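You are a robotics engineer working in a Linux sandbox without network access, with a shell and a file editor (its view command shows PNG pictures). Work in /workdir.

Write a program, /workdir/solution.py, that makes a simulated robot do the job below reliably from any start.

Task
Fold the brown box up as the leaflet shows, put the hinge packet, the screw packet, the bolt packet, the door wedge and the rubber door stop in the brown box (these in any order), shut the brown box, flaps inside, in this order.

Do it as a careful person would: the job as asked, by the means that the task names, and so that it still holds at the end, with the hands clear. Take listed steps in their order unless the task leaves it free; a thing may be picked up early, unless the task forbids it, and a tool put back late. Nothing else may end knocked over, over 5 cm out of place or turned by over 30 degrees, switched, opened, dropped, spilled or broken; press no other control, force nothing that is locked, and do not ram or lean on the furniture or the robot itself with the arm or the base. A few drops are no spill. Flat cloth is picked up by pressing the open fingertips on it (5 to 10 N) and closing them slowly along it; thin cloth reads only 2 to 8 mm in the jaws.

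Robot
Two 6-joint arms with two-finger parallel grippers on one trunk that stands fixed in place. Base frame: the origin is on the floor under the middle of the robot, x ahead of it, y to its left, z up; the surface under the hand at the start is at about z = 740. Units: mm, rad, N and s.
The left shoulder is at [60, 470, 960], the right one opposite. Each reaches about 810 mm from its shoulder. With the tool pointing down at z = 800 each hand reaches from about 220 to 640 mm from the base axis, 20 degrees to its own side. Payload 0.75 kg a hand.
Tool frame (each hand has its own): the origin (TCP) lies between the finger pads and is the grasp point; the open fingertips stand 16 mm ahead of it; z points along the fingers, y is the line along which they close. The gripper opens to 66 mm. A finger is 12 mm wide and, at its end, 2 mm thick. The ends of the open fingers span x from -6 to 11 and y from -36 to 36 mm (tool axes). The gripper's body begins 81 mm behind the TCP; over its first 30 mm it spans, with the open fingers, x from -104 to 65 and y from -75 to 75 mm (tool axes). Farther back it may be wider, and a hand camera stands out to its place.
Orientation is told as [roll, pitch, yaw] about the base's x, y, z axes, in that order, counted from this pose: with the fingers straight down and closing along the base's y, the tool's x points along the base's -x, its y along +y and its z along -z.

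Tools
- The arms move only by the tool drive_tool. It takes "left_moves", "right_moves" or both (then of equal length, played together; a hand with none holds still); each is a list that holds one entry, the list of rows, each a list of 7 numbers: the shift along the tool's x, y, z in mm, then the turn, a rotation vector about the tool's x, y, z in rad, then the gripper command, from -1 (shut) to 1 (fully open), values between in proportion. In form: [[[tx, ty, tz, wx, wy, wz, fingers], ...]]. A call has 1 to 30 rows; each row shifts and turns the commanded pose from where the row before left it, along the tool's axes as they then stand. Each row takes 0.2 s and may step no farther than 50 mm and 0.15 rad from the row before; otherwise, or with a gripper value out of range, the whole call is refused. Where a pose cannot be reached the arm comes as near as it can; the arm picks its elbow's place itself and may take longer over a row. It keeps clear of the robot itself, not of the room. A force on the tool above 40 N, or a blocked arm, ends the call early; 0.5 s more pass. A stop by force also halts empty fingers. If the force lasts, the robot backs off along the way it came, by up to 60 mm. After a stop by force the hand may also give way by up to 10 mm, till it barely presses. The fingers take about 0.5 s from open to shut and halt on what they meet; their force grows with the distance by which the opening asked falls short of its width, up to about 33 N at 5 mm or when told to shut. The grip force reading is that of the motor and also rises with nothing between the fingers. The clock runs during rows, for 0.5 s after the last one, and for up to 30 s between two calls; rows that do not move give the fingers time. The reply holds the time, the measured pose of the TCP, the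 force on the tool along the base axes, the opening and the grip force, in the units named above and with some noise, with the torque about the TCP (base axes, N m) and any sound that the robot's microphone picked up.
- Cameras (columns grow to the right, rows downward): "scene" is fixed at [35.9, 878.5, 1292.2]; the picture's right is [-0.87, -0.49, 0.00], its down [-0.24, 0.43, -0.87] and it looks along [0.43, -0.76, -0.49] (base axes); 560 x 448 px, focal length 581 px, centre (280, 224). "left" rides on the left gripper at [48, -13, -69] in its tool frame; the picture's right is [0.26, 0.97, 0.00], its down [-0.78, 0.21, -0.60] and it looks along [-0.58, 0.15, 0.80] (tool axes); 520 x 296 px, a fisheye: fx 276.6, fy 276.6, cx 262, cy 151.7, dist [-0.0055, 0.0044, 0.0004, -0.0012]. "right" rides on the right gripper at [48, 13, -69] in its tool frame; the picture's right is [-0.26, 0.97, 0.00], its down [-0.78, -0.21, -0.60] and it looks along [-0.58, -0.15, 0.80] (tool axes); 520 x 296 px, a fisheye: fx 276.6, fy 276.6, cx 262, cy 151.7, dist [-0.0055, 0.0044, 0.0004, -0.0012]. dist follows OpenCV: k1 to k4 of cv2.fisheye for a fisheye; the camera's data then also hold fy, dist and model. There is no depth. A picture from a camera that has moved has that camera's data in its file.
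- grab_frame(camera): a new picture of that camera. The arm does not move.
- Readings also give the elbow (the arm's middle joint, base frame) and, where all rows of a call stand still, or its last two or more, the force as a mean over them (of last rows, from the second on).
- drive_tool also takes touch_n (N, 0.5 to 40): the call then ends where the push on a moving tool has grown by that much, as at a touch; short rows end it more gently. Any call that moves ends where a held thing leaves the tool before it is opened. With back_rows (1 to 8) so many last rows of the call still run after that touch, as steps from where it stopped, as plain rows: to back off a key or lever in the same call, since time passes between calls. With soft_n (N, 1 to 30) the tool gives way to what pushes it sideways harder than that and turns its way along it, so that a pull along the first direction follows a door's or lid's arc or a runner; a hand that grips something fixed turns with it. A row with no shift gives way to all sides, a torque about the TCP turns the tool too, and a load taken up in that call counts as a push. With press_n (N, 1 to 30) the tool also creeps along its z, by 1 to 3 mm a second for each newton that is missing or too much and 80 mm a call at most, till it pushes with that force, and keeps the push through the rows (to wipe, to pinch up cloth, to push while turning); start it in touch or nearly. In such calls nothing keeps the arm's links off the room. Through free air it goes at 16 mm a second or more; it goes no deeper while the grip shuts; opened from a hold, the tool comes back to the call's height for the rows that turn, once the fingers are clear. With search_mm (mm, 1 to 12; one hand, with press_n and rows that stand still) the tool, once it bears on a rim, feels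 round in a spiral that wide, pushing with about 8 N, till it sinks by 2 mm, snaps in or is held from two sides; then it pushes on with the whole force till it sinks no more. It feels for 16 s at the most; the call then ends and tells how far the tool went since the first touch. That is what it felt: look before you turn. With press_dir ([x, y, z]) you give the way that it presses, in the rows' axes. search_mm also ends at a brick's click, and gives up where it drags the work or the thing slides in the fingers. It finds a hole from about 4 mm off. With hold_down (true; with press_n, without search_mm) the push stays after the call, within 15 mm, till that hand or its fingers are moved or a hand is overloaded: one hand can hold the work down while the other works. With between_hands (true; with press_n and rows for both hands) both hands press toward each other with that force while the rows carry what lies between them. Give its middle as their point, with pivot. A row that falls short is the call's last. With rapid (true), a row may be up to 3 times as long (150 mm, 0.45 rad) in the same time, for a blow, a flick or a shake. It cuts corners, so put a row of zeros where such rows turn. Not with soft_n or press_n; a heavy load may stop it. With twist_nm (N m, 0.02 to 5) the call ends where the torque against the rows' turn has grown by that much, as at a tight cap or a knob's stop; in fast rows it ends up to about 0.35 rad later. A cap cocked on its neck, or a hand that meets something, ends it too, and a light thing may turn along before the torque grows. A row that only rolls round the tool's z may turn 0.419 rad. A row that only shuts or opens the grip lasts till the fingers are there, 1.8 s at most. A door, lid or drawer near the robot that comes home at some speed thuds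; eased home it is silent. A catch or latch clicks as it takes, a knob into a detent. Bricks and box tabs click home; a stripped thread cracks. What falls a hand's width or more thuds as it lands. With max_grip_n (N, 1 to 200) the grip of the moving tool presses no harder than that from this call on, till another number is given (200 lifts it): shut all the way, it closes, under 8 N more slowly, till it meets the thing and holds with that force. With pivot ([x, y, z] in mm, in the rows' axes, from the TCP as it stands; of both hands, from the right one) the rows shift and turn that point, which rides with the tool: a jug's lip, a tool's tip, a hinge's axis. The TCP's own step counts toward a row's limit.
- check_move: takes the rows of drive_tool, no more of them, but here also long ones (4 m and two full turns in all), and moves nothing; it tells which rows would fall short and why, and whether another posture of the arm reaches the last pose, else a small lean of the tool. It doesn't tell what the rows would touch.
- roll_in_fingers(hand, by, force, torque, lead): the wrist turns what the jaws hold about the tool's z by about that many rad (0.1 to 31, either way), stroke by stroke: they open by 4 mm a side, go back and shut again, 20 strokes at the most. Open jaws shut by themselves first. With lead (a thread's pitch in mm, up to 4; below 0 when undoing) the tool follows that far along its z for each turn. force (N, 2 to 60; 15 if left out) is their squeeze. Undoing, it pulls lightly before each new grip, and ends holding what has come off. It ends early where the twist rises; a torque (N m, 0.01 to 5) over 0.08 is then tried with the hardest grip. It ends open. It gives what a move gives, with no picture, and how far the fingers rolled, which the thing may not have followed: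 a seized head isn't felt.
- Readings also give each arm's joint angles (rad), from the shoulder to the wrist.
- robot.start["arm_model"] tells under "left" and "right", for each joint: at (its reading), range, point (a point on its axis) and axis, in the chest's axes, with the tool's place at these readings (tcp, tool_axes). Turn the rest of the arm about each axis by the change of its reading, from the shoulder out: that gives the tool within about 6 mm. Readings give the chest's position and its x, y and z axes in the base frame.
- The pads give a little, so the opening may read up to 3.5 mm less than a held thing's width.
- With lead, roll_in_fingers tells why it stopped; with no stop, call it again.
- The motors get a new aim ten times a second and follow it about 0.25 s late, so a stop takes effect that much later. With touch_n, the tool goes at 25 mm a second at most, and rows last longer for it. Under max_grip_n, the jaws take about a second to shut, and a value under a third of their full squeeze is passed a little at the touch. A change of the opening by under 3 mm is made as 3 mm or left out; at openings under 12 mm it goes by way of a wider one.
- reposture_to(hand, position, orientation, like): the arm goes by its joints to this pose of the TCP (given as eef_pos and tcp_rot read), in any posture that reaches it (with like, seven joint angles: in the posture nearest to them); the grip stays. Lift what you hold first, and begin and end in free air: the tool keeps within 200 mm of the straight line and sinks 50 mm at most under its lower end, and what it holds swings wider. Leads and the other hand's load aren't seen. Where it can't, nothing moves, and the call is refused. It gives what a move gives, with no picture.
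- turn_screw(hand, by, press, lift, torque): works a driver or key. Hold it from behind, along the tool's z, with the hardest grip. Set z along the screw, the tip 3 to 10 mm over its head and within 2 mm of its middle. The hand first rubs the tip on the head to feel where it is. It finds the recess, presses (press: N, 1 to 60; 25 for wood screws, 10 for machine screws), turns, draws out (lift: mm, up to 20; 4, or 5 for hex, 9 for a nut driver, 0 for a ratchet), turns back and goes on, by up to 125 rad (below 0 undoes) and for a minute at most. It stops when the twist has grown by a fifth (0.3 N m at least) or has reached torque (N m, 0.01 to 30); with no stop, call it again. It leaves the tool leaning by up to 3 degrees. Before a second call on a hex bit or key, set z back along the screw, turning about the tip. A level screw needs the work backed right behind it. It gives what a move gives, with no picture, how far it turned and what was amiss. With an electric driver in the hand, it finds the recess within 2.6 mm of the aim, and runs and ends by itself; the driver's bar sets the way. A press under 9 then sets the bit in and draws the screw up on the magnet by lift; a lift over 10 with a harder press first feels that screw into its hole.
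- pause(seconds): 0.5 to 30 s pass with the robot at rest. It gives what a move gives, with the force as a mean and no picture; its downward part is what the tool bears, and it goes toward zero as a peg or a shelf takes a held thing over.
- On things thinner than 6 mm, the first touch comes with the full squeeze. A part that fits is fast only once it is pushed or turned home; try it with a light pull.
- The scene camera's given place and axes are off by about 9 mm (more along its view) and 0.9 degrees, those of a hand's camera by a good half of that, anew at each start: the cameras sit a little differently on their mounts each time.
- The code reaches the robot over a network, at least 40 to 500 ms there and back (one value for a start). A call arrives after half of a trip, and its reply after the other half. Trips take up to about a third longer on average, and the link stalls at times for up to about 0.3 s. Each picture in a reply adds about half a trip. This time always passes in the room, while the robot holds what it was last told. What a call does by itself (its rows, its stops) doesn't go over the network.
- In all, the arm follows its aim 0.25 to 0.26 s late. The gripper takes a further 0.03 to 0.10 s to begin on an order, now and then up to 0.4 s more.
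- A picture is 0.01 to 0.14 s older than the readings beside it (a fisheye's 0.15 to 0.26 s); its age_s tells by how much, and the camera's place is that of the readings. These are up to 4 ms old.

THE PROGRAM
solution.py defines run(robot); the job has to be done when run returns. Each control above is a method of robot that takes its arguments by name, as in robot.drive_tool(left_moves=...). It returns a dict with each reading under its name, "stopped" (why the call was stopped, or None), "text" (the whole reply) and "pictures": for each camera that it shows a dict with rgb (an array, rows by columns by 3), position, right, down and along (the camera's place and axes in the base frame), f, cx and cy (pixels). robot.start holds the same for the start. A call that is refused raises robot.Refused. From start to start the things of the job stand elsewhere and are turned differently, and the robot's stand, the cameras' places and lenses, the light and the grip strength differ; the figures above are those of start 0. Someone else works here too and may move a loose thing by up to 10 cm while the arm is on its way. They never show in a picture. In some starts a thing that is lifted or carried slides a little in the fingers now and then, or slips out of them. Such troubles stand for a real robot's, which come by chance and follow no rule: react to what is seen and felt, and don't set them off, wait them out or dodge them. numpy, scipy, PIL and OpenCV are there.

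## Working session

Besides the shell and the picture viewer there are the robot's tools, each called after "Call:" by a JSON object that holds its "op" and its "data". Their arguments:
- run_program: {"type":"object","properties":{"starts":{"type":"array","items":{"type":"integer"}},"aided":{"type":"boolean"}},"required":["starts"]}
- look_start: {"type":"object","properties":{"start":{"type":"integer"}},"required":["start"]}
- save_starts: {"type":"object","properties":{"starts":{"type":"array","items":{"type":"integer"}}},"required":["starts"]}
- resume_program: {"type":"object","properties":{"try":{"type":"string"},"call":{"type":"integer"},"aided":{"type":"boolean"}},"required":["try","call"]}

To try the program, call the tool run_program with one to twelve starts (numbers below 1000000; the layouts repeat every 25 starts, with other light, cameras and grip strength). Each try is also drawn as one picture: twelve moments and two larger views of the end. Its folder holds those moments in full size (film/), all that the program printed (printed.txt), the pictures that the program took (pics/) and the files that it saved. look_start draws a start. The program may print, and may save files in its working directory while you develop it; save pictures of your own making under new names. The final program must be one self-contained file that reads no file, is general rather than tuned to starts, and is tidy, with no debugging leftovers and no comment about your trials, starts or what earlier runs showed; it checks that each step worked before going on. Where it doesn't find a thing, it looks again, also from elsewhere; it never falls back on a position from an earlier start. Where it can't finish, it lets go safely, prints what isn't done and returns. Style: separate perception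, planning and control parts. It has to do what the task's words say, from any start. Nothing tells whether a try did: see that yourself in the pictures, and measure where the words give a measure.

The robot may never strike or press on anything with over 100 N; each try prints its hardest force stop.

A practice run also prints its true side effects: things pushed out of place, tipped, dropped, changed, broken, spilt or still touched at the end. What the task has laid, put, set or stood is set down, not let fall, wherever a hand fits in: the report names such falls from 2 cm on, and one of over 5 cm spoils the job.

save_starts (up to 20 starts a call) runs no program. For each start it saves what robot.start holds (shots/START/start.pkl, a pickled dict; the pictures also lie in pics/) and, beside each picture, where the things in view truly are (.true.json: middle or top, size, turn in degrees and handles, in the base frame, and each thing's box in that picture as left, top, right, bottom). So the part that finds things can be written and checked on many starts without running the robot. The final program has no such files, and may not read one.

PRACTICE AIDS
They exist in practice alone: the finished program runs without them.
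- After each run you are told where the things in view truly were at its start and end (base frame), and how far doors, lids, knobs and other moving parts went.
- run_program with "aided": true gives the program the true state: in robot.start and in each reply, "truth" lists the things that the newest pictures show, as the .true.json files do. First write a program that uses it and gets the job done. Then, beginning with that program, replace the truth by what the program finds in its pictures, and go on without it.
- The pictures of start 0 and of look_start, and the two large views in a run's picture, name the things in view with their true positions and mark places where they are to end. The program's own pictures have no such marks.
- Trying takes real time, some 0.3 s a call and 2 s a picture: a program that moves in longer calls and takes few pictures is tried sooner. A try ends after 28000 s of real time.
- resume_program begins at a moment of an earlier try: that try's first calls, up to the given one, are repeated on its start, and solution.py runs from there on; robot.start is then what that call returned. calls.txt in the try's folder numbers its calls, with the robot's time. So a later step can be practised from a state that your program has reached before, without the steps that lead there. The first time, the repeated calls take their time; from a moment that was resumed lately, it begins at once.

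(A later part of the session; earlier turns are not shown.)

```bash
cd /workdir && wc -l src/* && cat mk.sh && cat src/h_job.py
```

```text
   203 src/a_head.py
   173 src/c_model.py
   405 src/d_vision.py
   659 src/e_plan.py
   234 src/f_control.py
   658 src/h_job.py
  2332 total
#!/bin/bash
# mk.sh [harness] [python settings] [run folder pattern] [stage]
cd /workdir; cat src/*.py > dev/prog.py; cp dev/prog.py solution.py
if [ -n "$1" ]; then
 cat dev/$1.py >> solution.py; echo -e "CHEAT=False; UPTO=99; SKIP=(); STATE=None\n$2" >> solution.py
 [ -n "$3" ] && python3 - "$3" "$4" <<'P'
import sys,glob,pickle,base64
r=sorted(glob.glob('/workdir/runs/'+sys.argv[1]+'*'))[0]; k=int(sys.argv[2]); n,b,*x=pickle.load(open(r+'/log.pkl','rb'))[1][k if k<20 else 1000+k]; k=x[0] if x else k
open('/workdir/solution.py','a').write('STATE=(%d,%d,%r)\n'%(k,n,base64.b64encode(b))); print(r,'call',n)
P
fi
python3 -m py_compile solution.py


# ======================================================================================
# The job
# ======================================================================================

# Where the box stands for each kind of work: x, and y toward the shoulder of the hand on its front wall's side.
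AT_FRONT, FOR_BACK_EARS, AT_BACK, FOR_PACKING, FOR_SHUTTING = (395, 60), (382, -25), (395, -25), (385, 5), (400, 5)

# Where each fitting goes: how far toward the robot, how far toward the lid, and the turn of its length.
PLACES = {'door wedge': (-26, 50, 0), 'rubber door stop': (56, 38, 90),
          'hinge packet': (-54, -16, 90), 'bolt packet': (1, -16, 90), 'screw packet': (55, -24, 90)}


class Job:
    """The steps of the task. Each looks at what it has done and tries again where that falls short."""

    def __init__(self, robot):
        self.rig = Rig(robot)
        self._box = None
        self.near = 1                   # the sign of the box's side that faces the robot
        self.holder = None              # the hand that holds the box still
        self.fittings = {}              # those that are still to be packed, as last seen
        self.packed = {}                # those in the box, with their poses in its frame

    @property
    def box(self):
        return self._box

    @box.setter
    def box(self, box):
        self._box, self.rig.obstacle = box, footprint(box)

    @property
    def front(self):
        """The hand on the front wall's side."""
        return self.rig.hands[self.near < 0]

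    @property
    def back(self):
        return self.rig.hands[self.near > 0]

    def other(self, hand):
        return self.rig.hands[hand is self.rig.left]

    def angle(self, hinge):
        return self.box.angles.get(hinge, 0.0)

    def expect(self, angles):
        self.box = Box(self.box.pose, {**self.box.angles, **angles})

    def station(self, place):
        return Pose.on_table(place[0], place[1] * self.near, 90 + 90 * self.near)

    # ---- Moving about

    def rise(self, hand, height):
        lift = height - hand.goal.point[2]
        if lift > 0:
            inward = unit((hand.arm.shoulder - hand.goal.point) * (1, 1, 0)) * max(0, hand.arm.stretch(tool_of(hand.goal)) - 550)
            hand.play(hand.script().by(UP * min(lift, 45)).by(UP * max(0, lift - 45) + inward))

    def park(self, hand):
        rest = vec(340, 400 * hand.arm.side, 970)
        if np.linalg.norm(hand.goal.point - rest) > 1:
            self.rise(hand, TABLE + 70)
            hand.play(Script(BASE, rest, DOWN))

    def use(self, hand):
        """Get the other hand out of the way, unless it holds the box."""
        if self.other(hand) is not self.holder:
            self.park(self.other(hand))
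        return hand

    def let_go(self, hand):
        """Stop pushing, open the fingers and back off along them."""
        script = hand.script().by(UP * 2, force=0 * UP, rows=3).to(rows=2)
        cramped = hand is self.holder or self.packed
        script.to(opening=np.clip(hand.reading('width') + 12, 36, OPEN) if cramped else OPEN, rows=3)
        hand.play(script.by(UP * 8, pace=0.2).by(unit(UP - script.last.axes[:, 2]) * 60).call())
        hand.carrying = 0.0
        if hand is self.holder:
            self.holder = None

    def release(self):
        if self.holder:
            self.let_go(self.holder)

    def hold(self, hand, script):
        self.use(hand)
        self.holder = hand
        hand.play(script)

    def recover(self):
        """After a mishap: both hands off the work and out of the way."""
        for hand in self.rig.hands:
            hand.queue = []
            tip = hand.tool.outward(TIP)
            if tip[2] < max(TABLE + 70, headroom(self.rig.obstacle, tip)) or hand is self.holder:
                self.let_go(hand)
        self.holder = None
        for hand in self.rig.hands:
            self.park(hand)

    def attempt(self, act, what, recheck=None):
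        """Try an action; after a mishap `recheck` finds out how things stand."""
        try:
            act()
        except Trouble as trouble:
            print(f'{what}: {trouble}')
            self.recover()
            if recheck:
                recheck()

    def until(self, done, act, tries, what, recheck=None):
        """Repeat an action till its aim is reached."""
        for _ in range(tries):
            if done():
                return
            self.attempt(act, what, recheck)
        if not done():
            raise Trouble(what + ' did not succeed')

    def fold(self, hand, hinge, least, act, tries):
        """Work on a crease till it stays at an angle; `least` gives that angle for each try, the last for all further."""
        aims = list(np.atleast_1d(least))

        def next_try():
            if len(aims) > 1:
                aims.pop(0)
            act()

        def recheck():
            middle = Shape(self.box.angles).places[hinge].outward(PANELS[hinge].outline).mean(0)
            self.look(hand, middle * (0.6, 0.8, 0), PANELS[hinge].outward, [between(hinge, 0, 110)])

        self.until(lambda: self.angle(hinge) > aims[0], next_try, tries, 'folding the ' + hinge, recheck)

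    # ---- Seeing the box

    def view(self, hand, frame, target, axes, distance, both_rolls=True):
        self.use(hand)
        hand.play(plan_look(hand.arm, frame, vec(*target), axes, distance, hand.joints[5] / 2, both_rolls))
        view = hand.view()
        if self.holder and self.holder is not hand:
            view.hide(self.holder.tool, self.holder.reading('width'))
        return view

    def look(self, hand, target, closing=X, doubts=(), along=-UP):
        """Find the box and the angles in doubt; look from farther off if it is not where it should be.

        A hand that leans has its camera on the lower side, from where heights show best.
        """
        for distance, shift in ((280, 24), (360, 48), (420, 130)):
            axes = tool_axes(along, closing)
            view = self.view(hand, self.box.pose, target, rolled(axes) if axes[2, 0] > 0.2 else axes, distance, abs(axes[2, 0]) < 0.2)
            fit = locate_box(view, self.box, doubts, shift)
            if fit.support > 0.7 and fit.count > 25:
                self.box = fit.box
                return view
            closing = np.cross(UP, closing)
        raise Trouble('the box is not to be seen')

    def calibrate(self):
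        """Find the blank, and by looking at it from many sides how both arms misread their poses."""
        self.rig.together({hand: Script(BASE, (340, 400 * hand.arm.side, 970), DOWN) for hand in self.rig.hands})
        calibration = Calibration([hand.arm for hand in self.rig.hands])
        for hand in self.rig.hands:
            for x, y in ((350, 30), (400, 120), (400, -60)):
                view = self.view(hand, BASE, (x, y * hand.arm.side, TABLE), DOWN, 400)
                fit = track_flat_blank(view, calibration.blank, 56) if calibration.blank else None
                if not fit or fit.support < 0.75:
                    fit = find_flat_blank(view)
                if fit.support > 0.75 and fit.count > 60:
                    calibration.add(view, fit)
                    break
            else:
                raise Trouble('the flat box is not to be seen')
            for count, script in enumerate(plan_calibration(hand.arm, calibration.blank, 8)):
                hand.adopt()
                hand.play(script)
                view = hand.view()
                fit = track_flat_blank(view, calibration.blank, 42 if count < 4 else 21)
                if fit.support > 0.75 and fit.count > 35:
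                    calibration.add(view, fit)
            calibration.add_fingertips(hand.arm)
            hand.adopt()
        self.box = Box(calibration.blank, {})
        self.near = 1 if abs(self.box.pose.yaw) > 90 else -1

    # ---- Folding

    def arrange(self, place, hand, plan=lambda box: None):
        """Drag the box to a station, or as near to it as lets a plan be carried out, unless it stands well."""
        def works(pose):
            return is_possible(plan, Box(pose, self.box.angles))

        spots = {shift: self.station((place[0] + shift, place[1])) for shift in range(-30, 37, 6)}
        for _ in range(3):
            off = spots[0].inverse().then(self.box.pose)
            at_station = abs(off.origin[0]) < 32 and abs(off.origin[1]) < 22 and abs(off.yaw) < 6
            if at_station and works(self.box.pose):
                return
            good = {shift for shift, spot in spots.items() if works(spot)}
            if at_station and not good:
                return
            self.release()
            best = min(list(spots)[1:-1], key=lambda shift: abs(shift) - 100 * (shift in good)
                       - 30 * len(good & {shift - 6, shift + 6}))
            for dragger in (hand, self.other(hand)):
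                try:
                    script = plan_drag(dragger.arm, self.box, spots[best])
                    break
                except OutOfReach:
                    continue
            else:
                return
            self.use(dragger).play(script)
            self.box = Box(spots[best], self.box.angles)
            self.look(hand, (0, -30 if hand is self.front else 110, 0))

    def stroke(self, hand, flap, angle, peak):
        """One stroke on a flap that lies on the table or leans over it; returns how far it was bent."""
        pinch = plan_pinch(hand.arm, self.box.pose, flap, angle, peak)
        self.use(hand).play(pinch)
        stand = stand_for(flap, angle)
        if angle < 33:
            stand = np.clip(hand.reading('width') + 0.5 - reach_of(flap, angle), stand - 7, stand + 5)
        hand.play(add_stroke(hand.script(self.box.pose), flap, angle, stand, peak))
        return sum(crease_stroke(flap.length, angle, stand, peak), [])[-1][1]

    def crease(self, hand, hinge, along, peak, place=None):
        """A stroke on a flap, with the box at a station if one is given, and a look at the result."""
        flap = flap_of(hinge, along)
        if place:
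            self.arrange(place, hand, lambda box: plan_pinch(hand.arm, box.pose, flap, max(0, self.angle(hinge)), peak))
        angle = max(0, self.angle(hinge))
        rest = max(angle, rest_after(self.stroke(hand, flap, angle, peak)))
        self.expect({hinge: rest})
        self.look(hand, flap.hinge, flap.outward, [between(hinge, max(0, angle - 10), rest + 15)],
                  -UP - flap.outward * 0.3 * (rest < 55))

    def crease_first_side(self):
        """Work on whichever side can be reached where the blank lies."""
        for side in sorted((self.near, -self.near), key=lambda side: -round(self.angle(sided('side', side)) / 10)):
            for hand, along in sorted(((self.front, -60), (self.back, 60)), key=lambda choice: np.linalg.norm(
                    self.box.pose.outward(Y * choice[1]) - choice[0].arm.shoulder)):
                try:
                    return self.crease(hand, sided('side', side), along, 160)
                except OutOfReach:
                    continue
        raise OutOfReach('no side of the blank can be reached')

    def raise_sides(self):
        hand, helper = self.front, self.back
        sides = [sided('side', side) for side in (self.near, -self.near)]

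        def overbend(name):
            def plan(box):
                return plan_overbend(hand.arm, box.pose, flap_of(name, -30), self.angle(name))

            self.arrange(AT_FRONT, hand, plan)
            if not self.holder:
                self.hold(helper, plan_hold(helper.arm, self.box.pose, 150, Y * 0.4))
                self.look(hand, (0, -40, 0))
            hand.play(plan(self.box))
            self.expect({name: 87})
            self.look(hand, (0, -40, 0), doubts=[between(name, 70, 100)])

        self.until(lambda: max(map(self.angle, sides)) > 60, self.crease_first_side, 12, 'raising a side',
                   lambda: self.look(hand, (0, 0, 0), doubts=[between(name, 0, 80) for name in sides]))
        for name in sides:
            self.fold(hand, name, 60, lambda: self.crease(hand, name, -60, 160, AT_FRONT), 12)
        for name in sides:
            self.fold(hand, name, (84, 84, 82, 79), lambda: overbend(name), 5)
        self.release()

    def fold_ears(self, end):
        """The two ears at the back (1) or at the front (-1)."""
        hand, place = (self.back, FOR_BACK_EARS) if end > 0 else (self.front, AT_FRONT)
        helper = self.other(hand)

        def fold(side, name):
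            self.arrange(place, hand, lambda box: plan_ear(hand.arm, box, side, end, 168))
            if not self.holder:
                self.hold(helper, plan_hold(helper.arm, self.box.pose, -35 if end > 0 else 150, -Y * 0.4 * end))
                self.look(hand, (0, 80 * end, 10))
            hand.play(plan_ear(hand.arm, self.box, side, end, 168))
            self.expect({name: 86})
            self.look(hand, (0, 80 * end, 10), doubts=[between(name, 0, 115)])

        for side in (self.near, -self.near):
            name = sided('back ear' if end > 0 else 'front ear', side)
            self.fold(hand, name, (78, 78, 72), lambda: fold(side, name), 5)
        self.release()

    def roll_front_wall(self):
        hand, helper = self.front, self.back
        hinges = ('front wall', 'wall top', 'inner wall')
        rolled_up = dict(zip(hinges, (90, 87, 93)))

        def folds():
            return self.angle('wall top') + self.angle('inner wall')

        def look_at_top():
            options = [dict(zip(hinges, (0, total * 0.8, total * 0.2))) for total in range(0, 50, 3)]
            self.look(hand, (0, -140, 0), X, [options], -UP + Y * 0.3)

        def crease():
            flap = flap_of('wall top', 0)
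            self.arrange(AT_FRONT, hand, lambda box: plan_pinch(hand.arm, box.pose, flap, 0, 130))
            self.stroke(hand, flap, max(0, folds()), 130)
            look_at_top()

        def look_at_wall():
            options = [dict(zip(hinges, (wall, total * share, total * (1 - share)))) for wall in range(0, 61, 10)
                       for total, share in ((15, 0.9), (30, 0.8), (50, 0.7), (75, 0.6), (100, 0.5), (115, 0.45))]
< truncated lines 338-388 >
...                          ('lid flap', 0, 128, 58)):
            self.fold(self.back, name, least, lambda: self.crease(self.back, name, along, peak, AT_BACK), 12)

    def steady(self):
        self.hold(self.front, plan_steady(self.front.arm, self.box, self.near))

    def look_at_lid(self):
        """With the lid anywhere between lying and upright."""
        options = [{'back wall': wall, 'lid': lid} for wall in range(0, 61, 5) for lid in range(0, wall + 1, 8)]
        self.look(self.front, (0, 60, 40), X, [options])

    def raise_back_wall(self):
        def lift():
            self.arrange(FOR_SHUTTING, self.front, lambda box: plan_break_back_wall(self.back.arm, box, self.near))
            if not self.holder:
                self.steady()
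                self.look(self.back, (0, 190, 0))
            self.back.play(plan_break_back_wall(self.back.arm, self.box, self.near))
            self.expect({'back wall': 22})
            self.look(self.back, (0, 170, 40), doubts=[between('back wall', 0, 50)])

        def stand_up():
            if not self.holder:
                self.arrange(FOR_SHUTTING, self.front)
                self.steady()
            script = push_lid(plan_raise_lid(self.back.arm, self.box, 112).call(), 112, 45, 0)
            self.back.play(script.by(Y * 50).by(UP * 60))
            self.expect({'back wall': 38, 'lid': 6})
            self.release()
            self.look_at_lid()

        self.until(lambda: self.angle('back wall') > 14, lift, 4, 'lifting the lid', self.look_at_lid)
        self.until(lambda: self.angle('back wall') + self.angle('lid') > 33, stand_up, 3, 'raising the back wall', self.look_at_lid)

    def shut(self):
        front, back = self.front, self.back

        def look():
            tucked = [{'back wall': 88, 'lid': lid, 'lid flap': 88} for lid in range(78, 97, 2)]
            ajar = [{'back wall': wall, 'lid': lid, 'lid flap': 62} for wall in (35, 45, 55, 70) for lid in range(wall - 35, wall + 11, 6)]
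            self.look(front, (0, -60, 30), X, [tucked + ajar], back_ray(-62))

        def close():
            self.arrange(FOR_SHUTTING, front)
            self.steady()
            back.play(plan_raise_lid(back.arm, self.box, 135))
            self.release()
            front.play(Script(self.box.pose, (0, -150, 130), from_the_front(45)))
            back.play(push_lid(back.script(self.box.pose), 135, 157, 3))
            self.holder = back
            self.expect({'back wall': 90, 'lid': 66})
            view = self.view(front, self.box.pose, (0, -65, 60), from_the_front(55), 230, both_rolls=False)
            fit = locate_box(view, self.box, [between('lid', 58, 74), between('lid flap', 45, 90)], 18)
            if fit.support > 0.6:
                self.box = fit.box
            front.play(plan_tuck(front.arm, self.box))
            lid = self.angle('lid')
            self.rig.together({front: follow_flap(front.script(self.box.pose), self.box, lid, lid + 12),
                               back: push_lid(back.script(self.box.pose), 157, 169, 4)})
            front.play(front.script(self.box.pose).by((0, -12, 4), force=0 * UP, pace=0.3).by((0, -50, 40)))
            script = push_lid(back.script(self.box.pose), 169, 181, 8).to(rows=2).call()
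            back.play(script.to(force=0 * UP).by(UP * 20, pace=0.15).by(UP * 80))
            self.holder = None
            self.expect({'back wall': 88, 'lid': 91, 'lid flap': 86})
            look()

        self.until(lambda: self.angle('back wall') + self.angle('lid') > 174, close, 3, 'shutting the lid', look)

    # ---- The fittings

    def hand_for(self, fitting):
        return min(self.rig.hands, key=lambda hand: np.linalg.norm(fitting.pose.origin - hand.arm.shoulder))

    def sight(self, view, name):
        """A fitting as it lies on the table, on the floor of the box or on another one in there."""
        fitting = find_fitting(view, name, TABLE + CARD)
        if not fitting:
            fitting = find_fitting(view, name, TABLE + 22)
            return fitting if fitting and self.is_inside(fitting) else None
        return fitting

    def survey(self, names):
        """Look over the table till the named fittings are found."""
        missing = set(names)
        for name in names:
            self.fittings.pop(name, None)
        for x, y, closing in ((430, 400, X), (330, 400, Y), (560, 330, Y), (450, 280, -X), (450, 520, X), (540, 80, Y), (330, 100, Y)):
            for hand in self.rig.hands:
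                if any((name in PACKETS) == (hand is self.rig.left) for name in missing) or (missing and y < 300):
                    view = self.view(hand, BASE, (x, y * hand.arm.side, TABLE), tool_axes(-UP, closing), 380)
                    for name in list(missing):
                        fitting = self.sight(view, name)
                        if fitting:
                            self.fittings[name] = fitting
                            missing.remove(name)
        if missing:
            raise Trouble('not to be seen: ' + ', '.join(sorted(missing)))

    def examine(self, name):
        """Take a close look at a fitting, and look for it anew if it has gone."""
        for _ in range(3):
            if name not in self.fittings:
                self.survey([name])
            known = self.fittings.pop(name)
            hand = self.hand_for(known)
            for distance in (170, 300):
                view = self.view(hand, BASE, known.pose.origin + UP * 10, tool_axes(-UP, known.pose.axes[:, 1]), distance)
                fitting = self.sight(view, name)
                if fitting:
                    self.fittings[name] = fitting
                    if np.linalg.norm(fitting.pose.origin - known.pose.origin) < 40:
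                        return fitting
                    break
        raise Trouble(f'the {name} is not to be seen from close by')

    def others(self, name):
        """The corners of all other fittings."""
        return ([fitting.corners for fitting in self.fittings.values() if fitting.name != name]
                + [self.box.pose.outward(fitting.corners) for fitting in self.packed.values()])

    def is_inside(self, fitting):
        x, y, _ = self.box.pose.inward(fitting.corners).T
        return np.abs(x).max() < SIDE_X + 4 and -END_Y < y.min() and y.max() < END_Y + 2

    def lies_well(self, fitting):
        """Whether a fitting is on the floor of the box, clear of where the lid's flap and wings come down."""
        x, y, z = self.box.pose.inward(fitting.corners).T
        return np.abs(x).max() < 90 and -66 < y.min() and y.max() < 75 and z.min() < 10

    def set_down(self, hand, script, careful=True):
        """Carry what the hand holds to where a script ends, and let go of it if it is at the right height."""
        self.rise(hand, script.goals[-1].point[2] + 36)
        hand.play(script)
        if hand.reading('width') < hand.carrying - 9:
            raise Slipped('the fitting is no longer in the fingers')
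        if careful and hand.miss[2] > 12:
            raise Trouble('the fitting has landed on something')
        opening, hand.carrying = min(OPEN, hand.carrying + 9), 0.0
        hand.play(hand.script().to(opening=opening, rows=3).by(UP * 25, pace=0.4).by(UP * 50))

    def transfer(self, fitting, targets, height, lean):
        """Pick a fitting up and set it down in one of the target poses."""
        name, hand = fitting.name, self.hand_for(fitting)
        obstacles = self.others(name) + (walls_of(self.box) if self.is_inside(fitting) else [])
        move = plan_transfer(hand.arm, fitting, targets, obstacles, height, lean)
        hand.play(move.pick)
        if hand.miss[2] > 7:
            raise Trouble('a finger has landed on something')
        hand.play(hand.script().grip())
        if abs(hand.reading('width') - move.width + 2) > 6:
            raise Trouble(f'the {name} is not in the fingers')
        hand.carrying = move.width
        try:
            self.set_down(hand, move.place)
        except Slipped:
            self.fittings[name] = fitting._replace(pose=Pose(vec(*hand.tool.origin[:2], TABLE), fitting.pose.axes))
            raise
        except Trouble:
            self.set_down(hand, move.put_back, careful=False)
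            raise
        self.fittings[name] = fitting._replace(pose=move.target)

    def slide(self, fitting, shift):
        self.hand_for(fitting).play(plan_draw(self.hand_for(fitting).arm, fitting, shift))
        self.fittings[fitting.name] = fitting._replace(pose=Pose(fitting.pose.origin + shift, fitting.pose.axes))

    def draw_near(self, fitting):
        """Slide a fitting that cannot be taken where it lies toward the middle of the hand's reach."""
        way = unit((vec(400, 430 * self.hand_for(fitting).arm.side, 0) - fitting.pose.origin) * (1, 1, 0))
        obstacles = self.others(fitting.name) + [footprint(self.box)]
        shifts = [turn(UP, angle) @ way * length for length in (110, 70) for angle in (0, 20, -20, 40, -40)]

        def room(shift):
            swept = np.vstack([fitting.corners + shift / 3, fitting.corners + shift])
            return min(20, *(gap(swept, obstacle) for obstacle in obstacles))

        self.slide(fitting, max(shifts, key=room))
        self.examine(fitting.name)

    def work_zone(self):
        """Where the blank and the hands will be during the folding."""
        flat = [self.box.pose] + [self.station(place) for place in (AT_FRONT, AT_BACK)]
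        return np.vstack([*(footprint(Box(pose, {})) for pose in flat),
                          self.station(AT_FRONT).outward([(-20, -215, 0), (20, -215, 0)])])

    def set_aside(self, fitting, zone):
        """Move a fitting to a free spot outside a zone, from where it is easily packed."""
        side, others = self.hand_for(fitting).arm.side, self.others(fitting.name)
        spots = [Pose.on_table(x, y * side, yaw) for x in range(300, 541, 20) for y in range(320, 541, 20)
                 for yaw in ((90, -90) if fitting.name in PACKETS else (0, 180))]

        def cost(spot):
            corners = fitting._replace(pose=spot).corners
            room = min(gap(corners, zone) - 10, *(gap(corners, other) for other in others))
            return 30 * max(0, 40 - room) + np.linalg.norm(spot.origin - fitting.pose.origin)

        try:
            self.transfer(fitting, sorted(spots, key=cost)[:2], 62 if self.is_inside(fitting) else 40, 40)
        except OutOfReach:
            self.draw_near(fitting)

    def places_for(self, fitting, pose):
        """Both ways for a fitting to lie in the box: at its own place, or as near to it as the others leave room."""
        def place(x, y, yaw):
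            return Pose(vec(x * self.near, y, 2 * CARD), turn(UP, yaw))

        def cost(spot):
            corners = fitting._replace(pose=place(*spot)).corners
            beyond = max(np.abs(corners[:, 0]).max() - 88, np.abs(corners[:, 1] - 2).max() - 64)
            room = min((gap(corners, other.corners) for other in self.packed.values()), default=9)
            return 50 * (max(0, beyond) + max(0, 5 - room)) + np.linalg.norm(np.subtract(spot, own) * (1, 1, 0.2))

        own = PLACES[fitting.name]
        spots = [(x, y, yaw) for x in range(-72, 73, 6) for y in range(-48, 55, 6) for yaw in (0, 90)]
        x, y, yaw = own if cost(own) < 250 else min(spots, key=cost)
        return [pose.then(place(x, y, yaw + flip)) for flip in (0, 180)]

    def plan_packing(self, fitting, pose):
        return plan_transfer(self.hand_for(fitting).arm, fitting, self.places_for(fitting, pose), [], 62, 15)

    def clear_table(self):
        """Move the fittings that are in the way of the folding, or that could not be packed from where they lie."""
        zone = self.work_zone()

        def is_ready(name):
            fitting = self.fittings.get(name)
            if not fitting or gap(fitting.corners, zone) < 28:
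                return False
            return is_possible(self.plan_packing, fitting, self.station((FOR_PACKING[0] - 18, FOR_PACKING[1])))

        self.survey(list(STANCES))
        for name in sorted(STANCES, key=lambda name: -gap(self.fittings[name].corners, zone)):
            self.until(lambda: is_ready(name), lambda: self.set_aside(self.examine(name), zone), 6, f'moving the {name} aside')
        self.look(self.front, (0, 0, 0))

    def pack(self):
        tries = dict.fromkeys(PLACES, 0)

        def note(fitting):
            """Count a fitting as packed if it lies well, or is at least inside and cannot be set right."""
            self.packed.pop(fitting.name, None)
            self.fittings[fitting.name] = fitting
            if self.lies_well(fitting) or (tries[fitting.name] > 5 and self.is_inside(fitting)):
                self.packed[fitting.name] = self.fittings.pop(fitting.name)._replace(
                    pose=self.box.pose.inverse().then(fitting.pose))

        def put_next():
            name = min((name for name in PLACES if name not in self.packed), key=lambda name: tries[name] // 4)
            tries[name] += 1
            known = self.fittings.get(name)
            self.arrange(FOR_PACKING, self.front, lambda box: known and self.plan_packing(known, box.pose))
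            fitting = self.examine(name)
            note(fitting)
            if name in self.packed:
                return
            places = self.places_for(fitting, self.box.pose)
            try:
                self.transfer(fitting, places, 62, 15)
            except OutOfReach:
                if not self.is_inside(fitting):
                    return self.set_aside(fitting, footprint(self.box))
                self.slide(fitting, (places[0].origin - fitting.pose.origin) * (1, 1, 0))
            view = self.look(self.hand_for(fitting), (0, 0, 15), Y, [between('back wall', 15, 45)])
            for seen in filter(None, [self.sight(view, each) for each in (name, *self.packed)]):
                note(seen)

        self.until(lambda: len(self.packed) == len(PLACES), put_next, 30, 'packing the fittings', self.look_at_lid)

    def steps(self):
        return [('find the box', self.calibrate),
                ('make room for folding', self.clear_table),
                ('raise the sides', self.raise_sides),
                ('fold the back ears in', lambda: self.fold_ears(1)),
                ('fold the front ears in', lambda: self.fold_ears(-1)),
                ('roll the front wall', self.roll_front_wall),
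                ('fold the wings and the flap of the lid', self.fold_lid_flaps),
                ('raise the back wall and the lid', self.raise_back_wall),
                ('put the fittings in the box', self.pack),
                ('shut the box', self.shut)]


def run(robot):
    job = Job(robot)
    steps = job.steps()
    try:
        while steps:
            steps[0][1]()
            steps.pop(0)
    except (Trouble, robot.Refused) as trouble:
        print(f'Stopped: {trouble}. Not done: ' + '; '.join(name for name, _ in steps))
    job.recover()
```

```bash
cd /workdir && sed -n 332,392p src/h_job.py; cat dev/h3.py
```

```text
        def roll():
            def plan(box):
                return plan_roll(hand.arm, box.pose, self.angle('front wall'), folds())

            if self.angle('front wall') < 15:
                crease()
            self.arrange(AT_FRONT, hand, plan)
            self.hold(helper, plan_hold(helper.arm, self.box.pose, 35, Y * 0.6, 36))
            self.look(hand, (0, -130, 0))
            hand.play(plan(self.box))
            for _ in range(3):
                if hand.miss[2] > 4:
                    hand.play(hand.script().to(force=hand.goal.force - 4 * UP).to())
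            hand.play(take_wall(hand.script(self.box.pose)))
            self.release()
            lock()

        def seat():
            self.use(hand).play(plan_seat_tabs(hand.arm, self.box.pose))
            look_at_wall()

        def lock_again():
            hand.play(plan_straddle(hand.arm, self.box.pose))
            lock()

        remedies = cycle((seat, seat, lock_again))
        for _ in range(2):
            self.attempt(crease, 'creasing the top of the front wall', look_at_top)
        self.until(lambda: self.angle('front wall') > 80 and self.rig.clicks >= 2,
                   lambda: next(remedies)() if self.angle('front wall') > 80 else roll(), 12,
                   'rolling the front wall till its tabs click home', look_at_wall)

    def fold_lid_flaps(self):
        for name, along, peak, least in ((sided('lid wing', self.near), 24, 175, (90, 90, 90, 90, 90, 90, 86)),
                                         (sided('lid wing', -self.near), 34, 175, (90, 90, 90, 90, 90, 90, 90, 90, 86)),
                                         ('lid flap', 0, 128, 58)):
            self.fold(self.back, name, least, lambda: self.crease(self.back, name, along, peak, AT_BACK), 12)

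    def steady(self):
        self.hold(self.front, plan_steady(self.front.arm, self.box, self.near))

    def look_at_lid(self):
        """With the lid anywhere between lying and upright."""
        options = [{'back wall': wall, 'lid': lid} for wall in range(0, 61, 5) for lid in range(0, wall + 1, 8)]
        self.look(self.front, (0, 60, 40), X, [options])

    def raise_back_wall(self):
        def lift():
            self.arrange(FOR_SHUTTING, self.front, lambda box: plan_break_back_wall(self.back.arm, box, self.near))
            if not self.holder:
                self.steady()
                self.look(self.back, (0, 190, 0))
            self.back.play(plan_break_back_wall(self.back.arm, self.box, self.near))
            self.expect({'back wall': 22})
            self.look(self.back, (0, 170, 40), doubts=[between('back wall', 0, 50)])

        def stand_up():
            if not self.holder:
                self.arrange(FOR_SHUTTING, self.front)
                self.steady()


# ---------------- dev harness
import pickle as _pk, base64 as _b64, time as _time, traceback as _tb, zlib as _zl
np.set_printoptions(precision=1,suppress=True,linewidth=200)
_S=dict(n=0,log=[],states={},T={},last=None,rows=0)
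_OUT=open('out.txt','w',buffering=1); import builtins as _bi
def print(*a): _bi.print(*a,file=_OUT)
def _short(n): return ''.join(w[0] for w in n.split()).replace('lf','fl') if ' ' in n else n
def _truebox(things):
    A=[];B=[];ang={};yaw=None
    for t in things:
        n=t['name'].replace('brown box ','')
        if t['name']=='brown box': A.append((0,0));B.append(t['centre'][:2]); yaw=t['yaw']; tilt=t['tilt']
        if n in PANELS and 'now' in t: ang[n]=t['now']
    return (Pose.on_table(*B[0],yaw) if B else None),ang
class _Robot:
    def __init__(s,r): s.r=r; s.start=r.start; s.Refused=r.Refused
    def drive_tool(s,**k):
        r=s.r.drive_tool(**k); _S['n']+=1; _S['rows']+=len((k.get('left_moves') or k['right_moves'])[0]); _S['t']=r['t']
        if r['stopped'] or r.get('heard'): print('   !',_S['n'],str(r['stopped'])[:110],r.get('heard'))
        if r.get('truth'): _S['truth']=r['truth']
        _S['log'].append(('d',_S['n'],{**{a:b for a,b in r.items() if a not in('pictures','text','truth')},'opt':{a:b for a,b in k.items() if 'moves' not in a},'st':{h.name:(tuple(h.goal),h.heading.copy(),h.bias.copy(),h.push_gain,h.arm.errors.copy()) for h in _S['job'].rig.hands if h.name+'_moves' in k}}))
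        if _S.get('k') in SPY:
            T=s.r.grab_frame(camera='scene').get('truth') or []; _S['n']+=1; b=[t for t in T if t['name']=='brown box']
            _S['log'].append(('s',_S['n'],' '.join(['%.0f,%.0f,%.0f y%.0f t%.0f'%(*t['centre'],t['yaw'],t['tilt']) for t in b]+['%s%.1f'%(_short(t['name'][10:]),t['now']) for t in T if 'now' in t and t['name'][10:] in SPY[_S['k']]])))
        return r
    def grab_frame(s,**k):
        r=s.r.grab_frame(**k); _S['n']+=1; _S['truth']=r.get('truth') or []; return r
    def __getattr__(s,a):
        _S['n']+=1; return getattr(s.r,a)
_loc=locate_box
def locate_box(view,box,doubts,shift):
    t=_time.process_time(); f=_loc(view,box,doubts,shift); D=doubts; doubts={h for o in doubts for h in o[0]}; tb,ang=_truebox(_S['truth']); e=''
    if tb: d=tb.origin[:2]-f.box.pose.origin[:2]; e='d%s %.0f'%(d.round(),wrap(tb.yaw-f.box.pose.yaw))
    A=' '.join('%s%s %.0f/%s'%('*'*(n in doubts),_short(n),f.box.angles.get(n,0),'%.0f'%ang[n] if n in ang else '?') for n in NAMES if n in doubts or (n in ang and abs(ang[n]-f.box.angles.get(n,0))>3.5))
    print(_S['n'],view.arm.name[0],'%.0f,%.0f,%.0f'%(*f.box.pose.origin[:2],f.box.pose.yaw),e,'s%.2f/%d'%(f.support,f.count),A)
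    _S['log'].append(('l',_S['n'],dict(pic=view.lens,arm=view.arm.name,errors=view.arm.errors.copy(),mount=tuple(view.arm.mount),box=(tuple(box.pose),box.angles),doubts=D,w=view.opening,clear=view.clear>0,shift=shift,truth=_S['truth'],fit=(tuple(f.box.pose),f.box.angles))))
    if CHEAT and tb:
        bad={n:ang[n] for n in ang if abs(ang[n]-f.box.angles.get(n,0))>7}
        if bad: f=f._replace(box=Box(f.box.pose,{**f.box.angles,**bad}))
        if np.linalg.norm(d)>14: f=f._replace(box=Box(tb,f.box.angles))
        f=f._replace(support=1,count=99)
    return f
_ff=find_fitting
def find_fitting(view,name,floor=TABLE):
    f=_ff(view,name,floor); T={t['name']:t for t in _S['truth']}.get(name)
    if f: print(_S['n'],name[:6],'%.0f,%.0f,%.0f'%(*f.pose.origin[:2],f.pose.yaw),*((T['centre'][:2]-f.pose.origin[:2],round((T['yaw']-f.pose.yaw+90)%180-90)) if T else ()),'' if f.stance is STANCES[name][0] else 'SIDE',round(DEBUG[-1],2))
    _S['log'].append(('f',_S['n'],dict(pic=view.lens,arm=view.arm.name,errors=view.arm.errors.copy(),mount=tuple(view.arm.mount),name=name,floor=floor,truth=_S['truth'])))
    return f
def _plain(x):
    if isinstance(x,Fitting): return ('F',x.name,[s is x.stance for s in STANCES[x.name]].index(True),tuple(x.pose))
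    return x
def _dump(job):
    return _pk.dumps(dict(box=job.box and (tuple(job.box.pose),job.box.angles),near=job.near,holder=job.holder and job.holder.name,fit={k:_plain(v) for k,v in job.fittings.items()},packed={k:_plain(v) for k,v in job.packed.items()},clicks=job.rig.clicks,
      reply={k:v for k,v in job.rig.reply.items() if k not in('pictures','truth')},
      hands={h.name:(h.arm.errors,tuple(h.arm.mount),tuple(h.command),tuple(h.goal),(h.heading,h.bias,h.push_gain)) for h in job.rig.hands}))
def _load(robot,b):
    d=_pk.loads(b); robot.start={**robot.start,**d['reply']}
    class R: start={**robot.start,'pictures':{h:dict(position=[0,0,0],right=X,down=Y,along=UP) for h in('left','right')}}
    job=Job(R); job.rig.robot=robot
    job.box=Box(Pose(*d['box'][0]),d['box'][1]); job.near=d['near']; job.holder=d['holder'] and getattr(job.rig,d['holder']); job.packed={k:Fitting(k,STANCES[k][v[2]],Pose(*v[3])) for k,v in dict(d['packed']).items()}; job.rig.clicks=d['clicks']
    job.fittings={k:Fitting(k,STANCES[k][v[2]],Pose(*v[3])) for k,v in d['fit'].items()}
    for h in job.rig.hands:
        e,m,c,g,l=d['hands'][h.name]; h.arm.errors=e; h.arm.mount=Pose(*m); h.command=Pose(*c); h.goal=Goal(*g); h.heading,h.bias,h.push_gain=l
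    return job
_look=Job.look
def _look2(job,*a,**k):
    v=_look(job,*a,**k); _S['states'][1000+_S['n']]=(_S['n'],_dump(job),_S['k']); return v
Job.look=_look2
def run(robot):
    robot=_Robot(robot); t0=_time.time(); print('start',_time.strftime('%H:%M:%S'))
    if STATE: job=_load(robot,_b64.b64decode(STATE[2])); k0=STATE[0]; _S['n']=STATE[1]
    else: job=Job(robot); k0=0
    _S['job']=job; vary(job,robot)
    try:
        for k,(name,step) in list(enumerate(job.steps()))[k0:UPTO]:
            _S['k']=k; _S['states'][k]=(_S['n'],_dump(job),k); print('==',k,name,'call',_S['n'],'t',_S.get('t'),'real',round(_time.time()-t0),'cpu',round(_time.process_time()))
            if k not in SKIP: step()
        _S['states'][k+1]=(_S['n'],_dump(job),k+1)
        job.recover()
        print('== end call',_S['n'],'t',_S.get('t'),'real',round(_time.time()-t0),'cpu',round(_time.process_time()),'rows',_S['rows'])
    except Exception as e:
        print('FAILED',_S['n'],repr(e)); print(''.join(_tb.format_tb(e.__traceback__)[-3:]) if not isinstance(e,Trouble) else '')
        for c in ('scene','left','right'): robot.grab_frame(camera=c)
    _pk.dump((_S['log'],_S['states']),open('log.pkl','wb'))
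    _OUT.close()
def vary(job,robot): pass
SPY={}; LIDS=('back wall','lid','lid flap','left lid wing','right lid wing'); WALLS=('front wall','wall top','inner wall')
```

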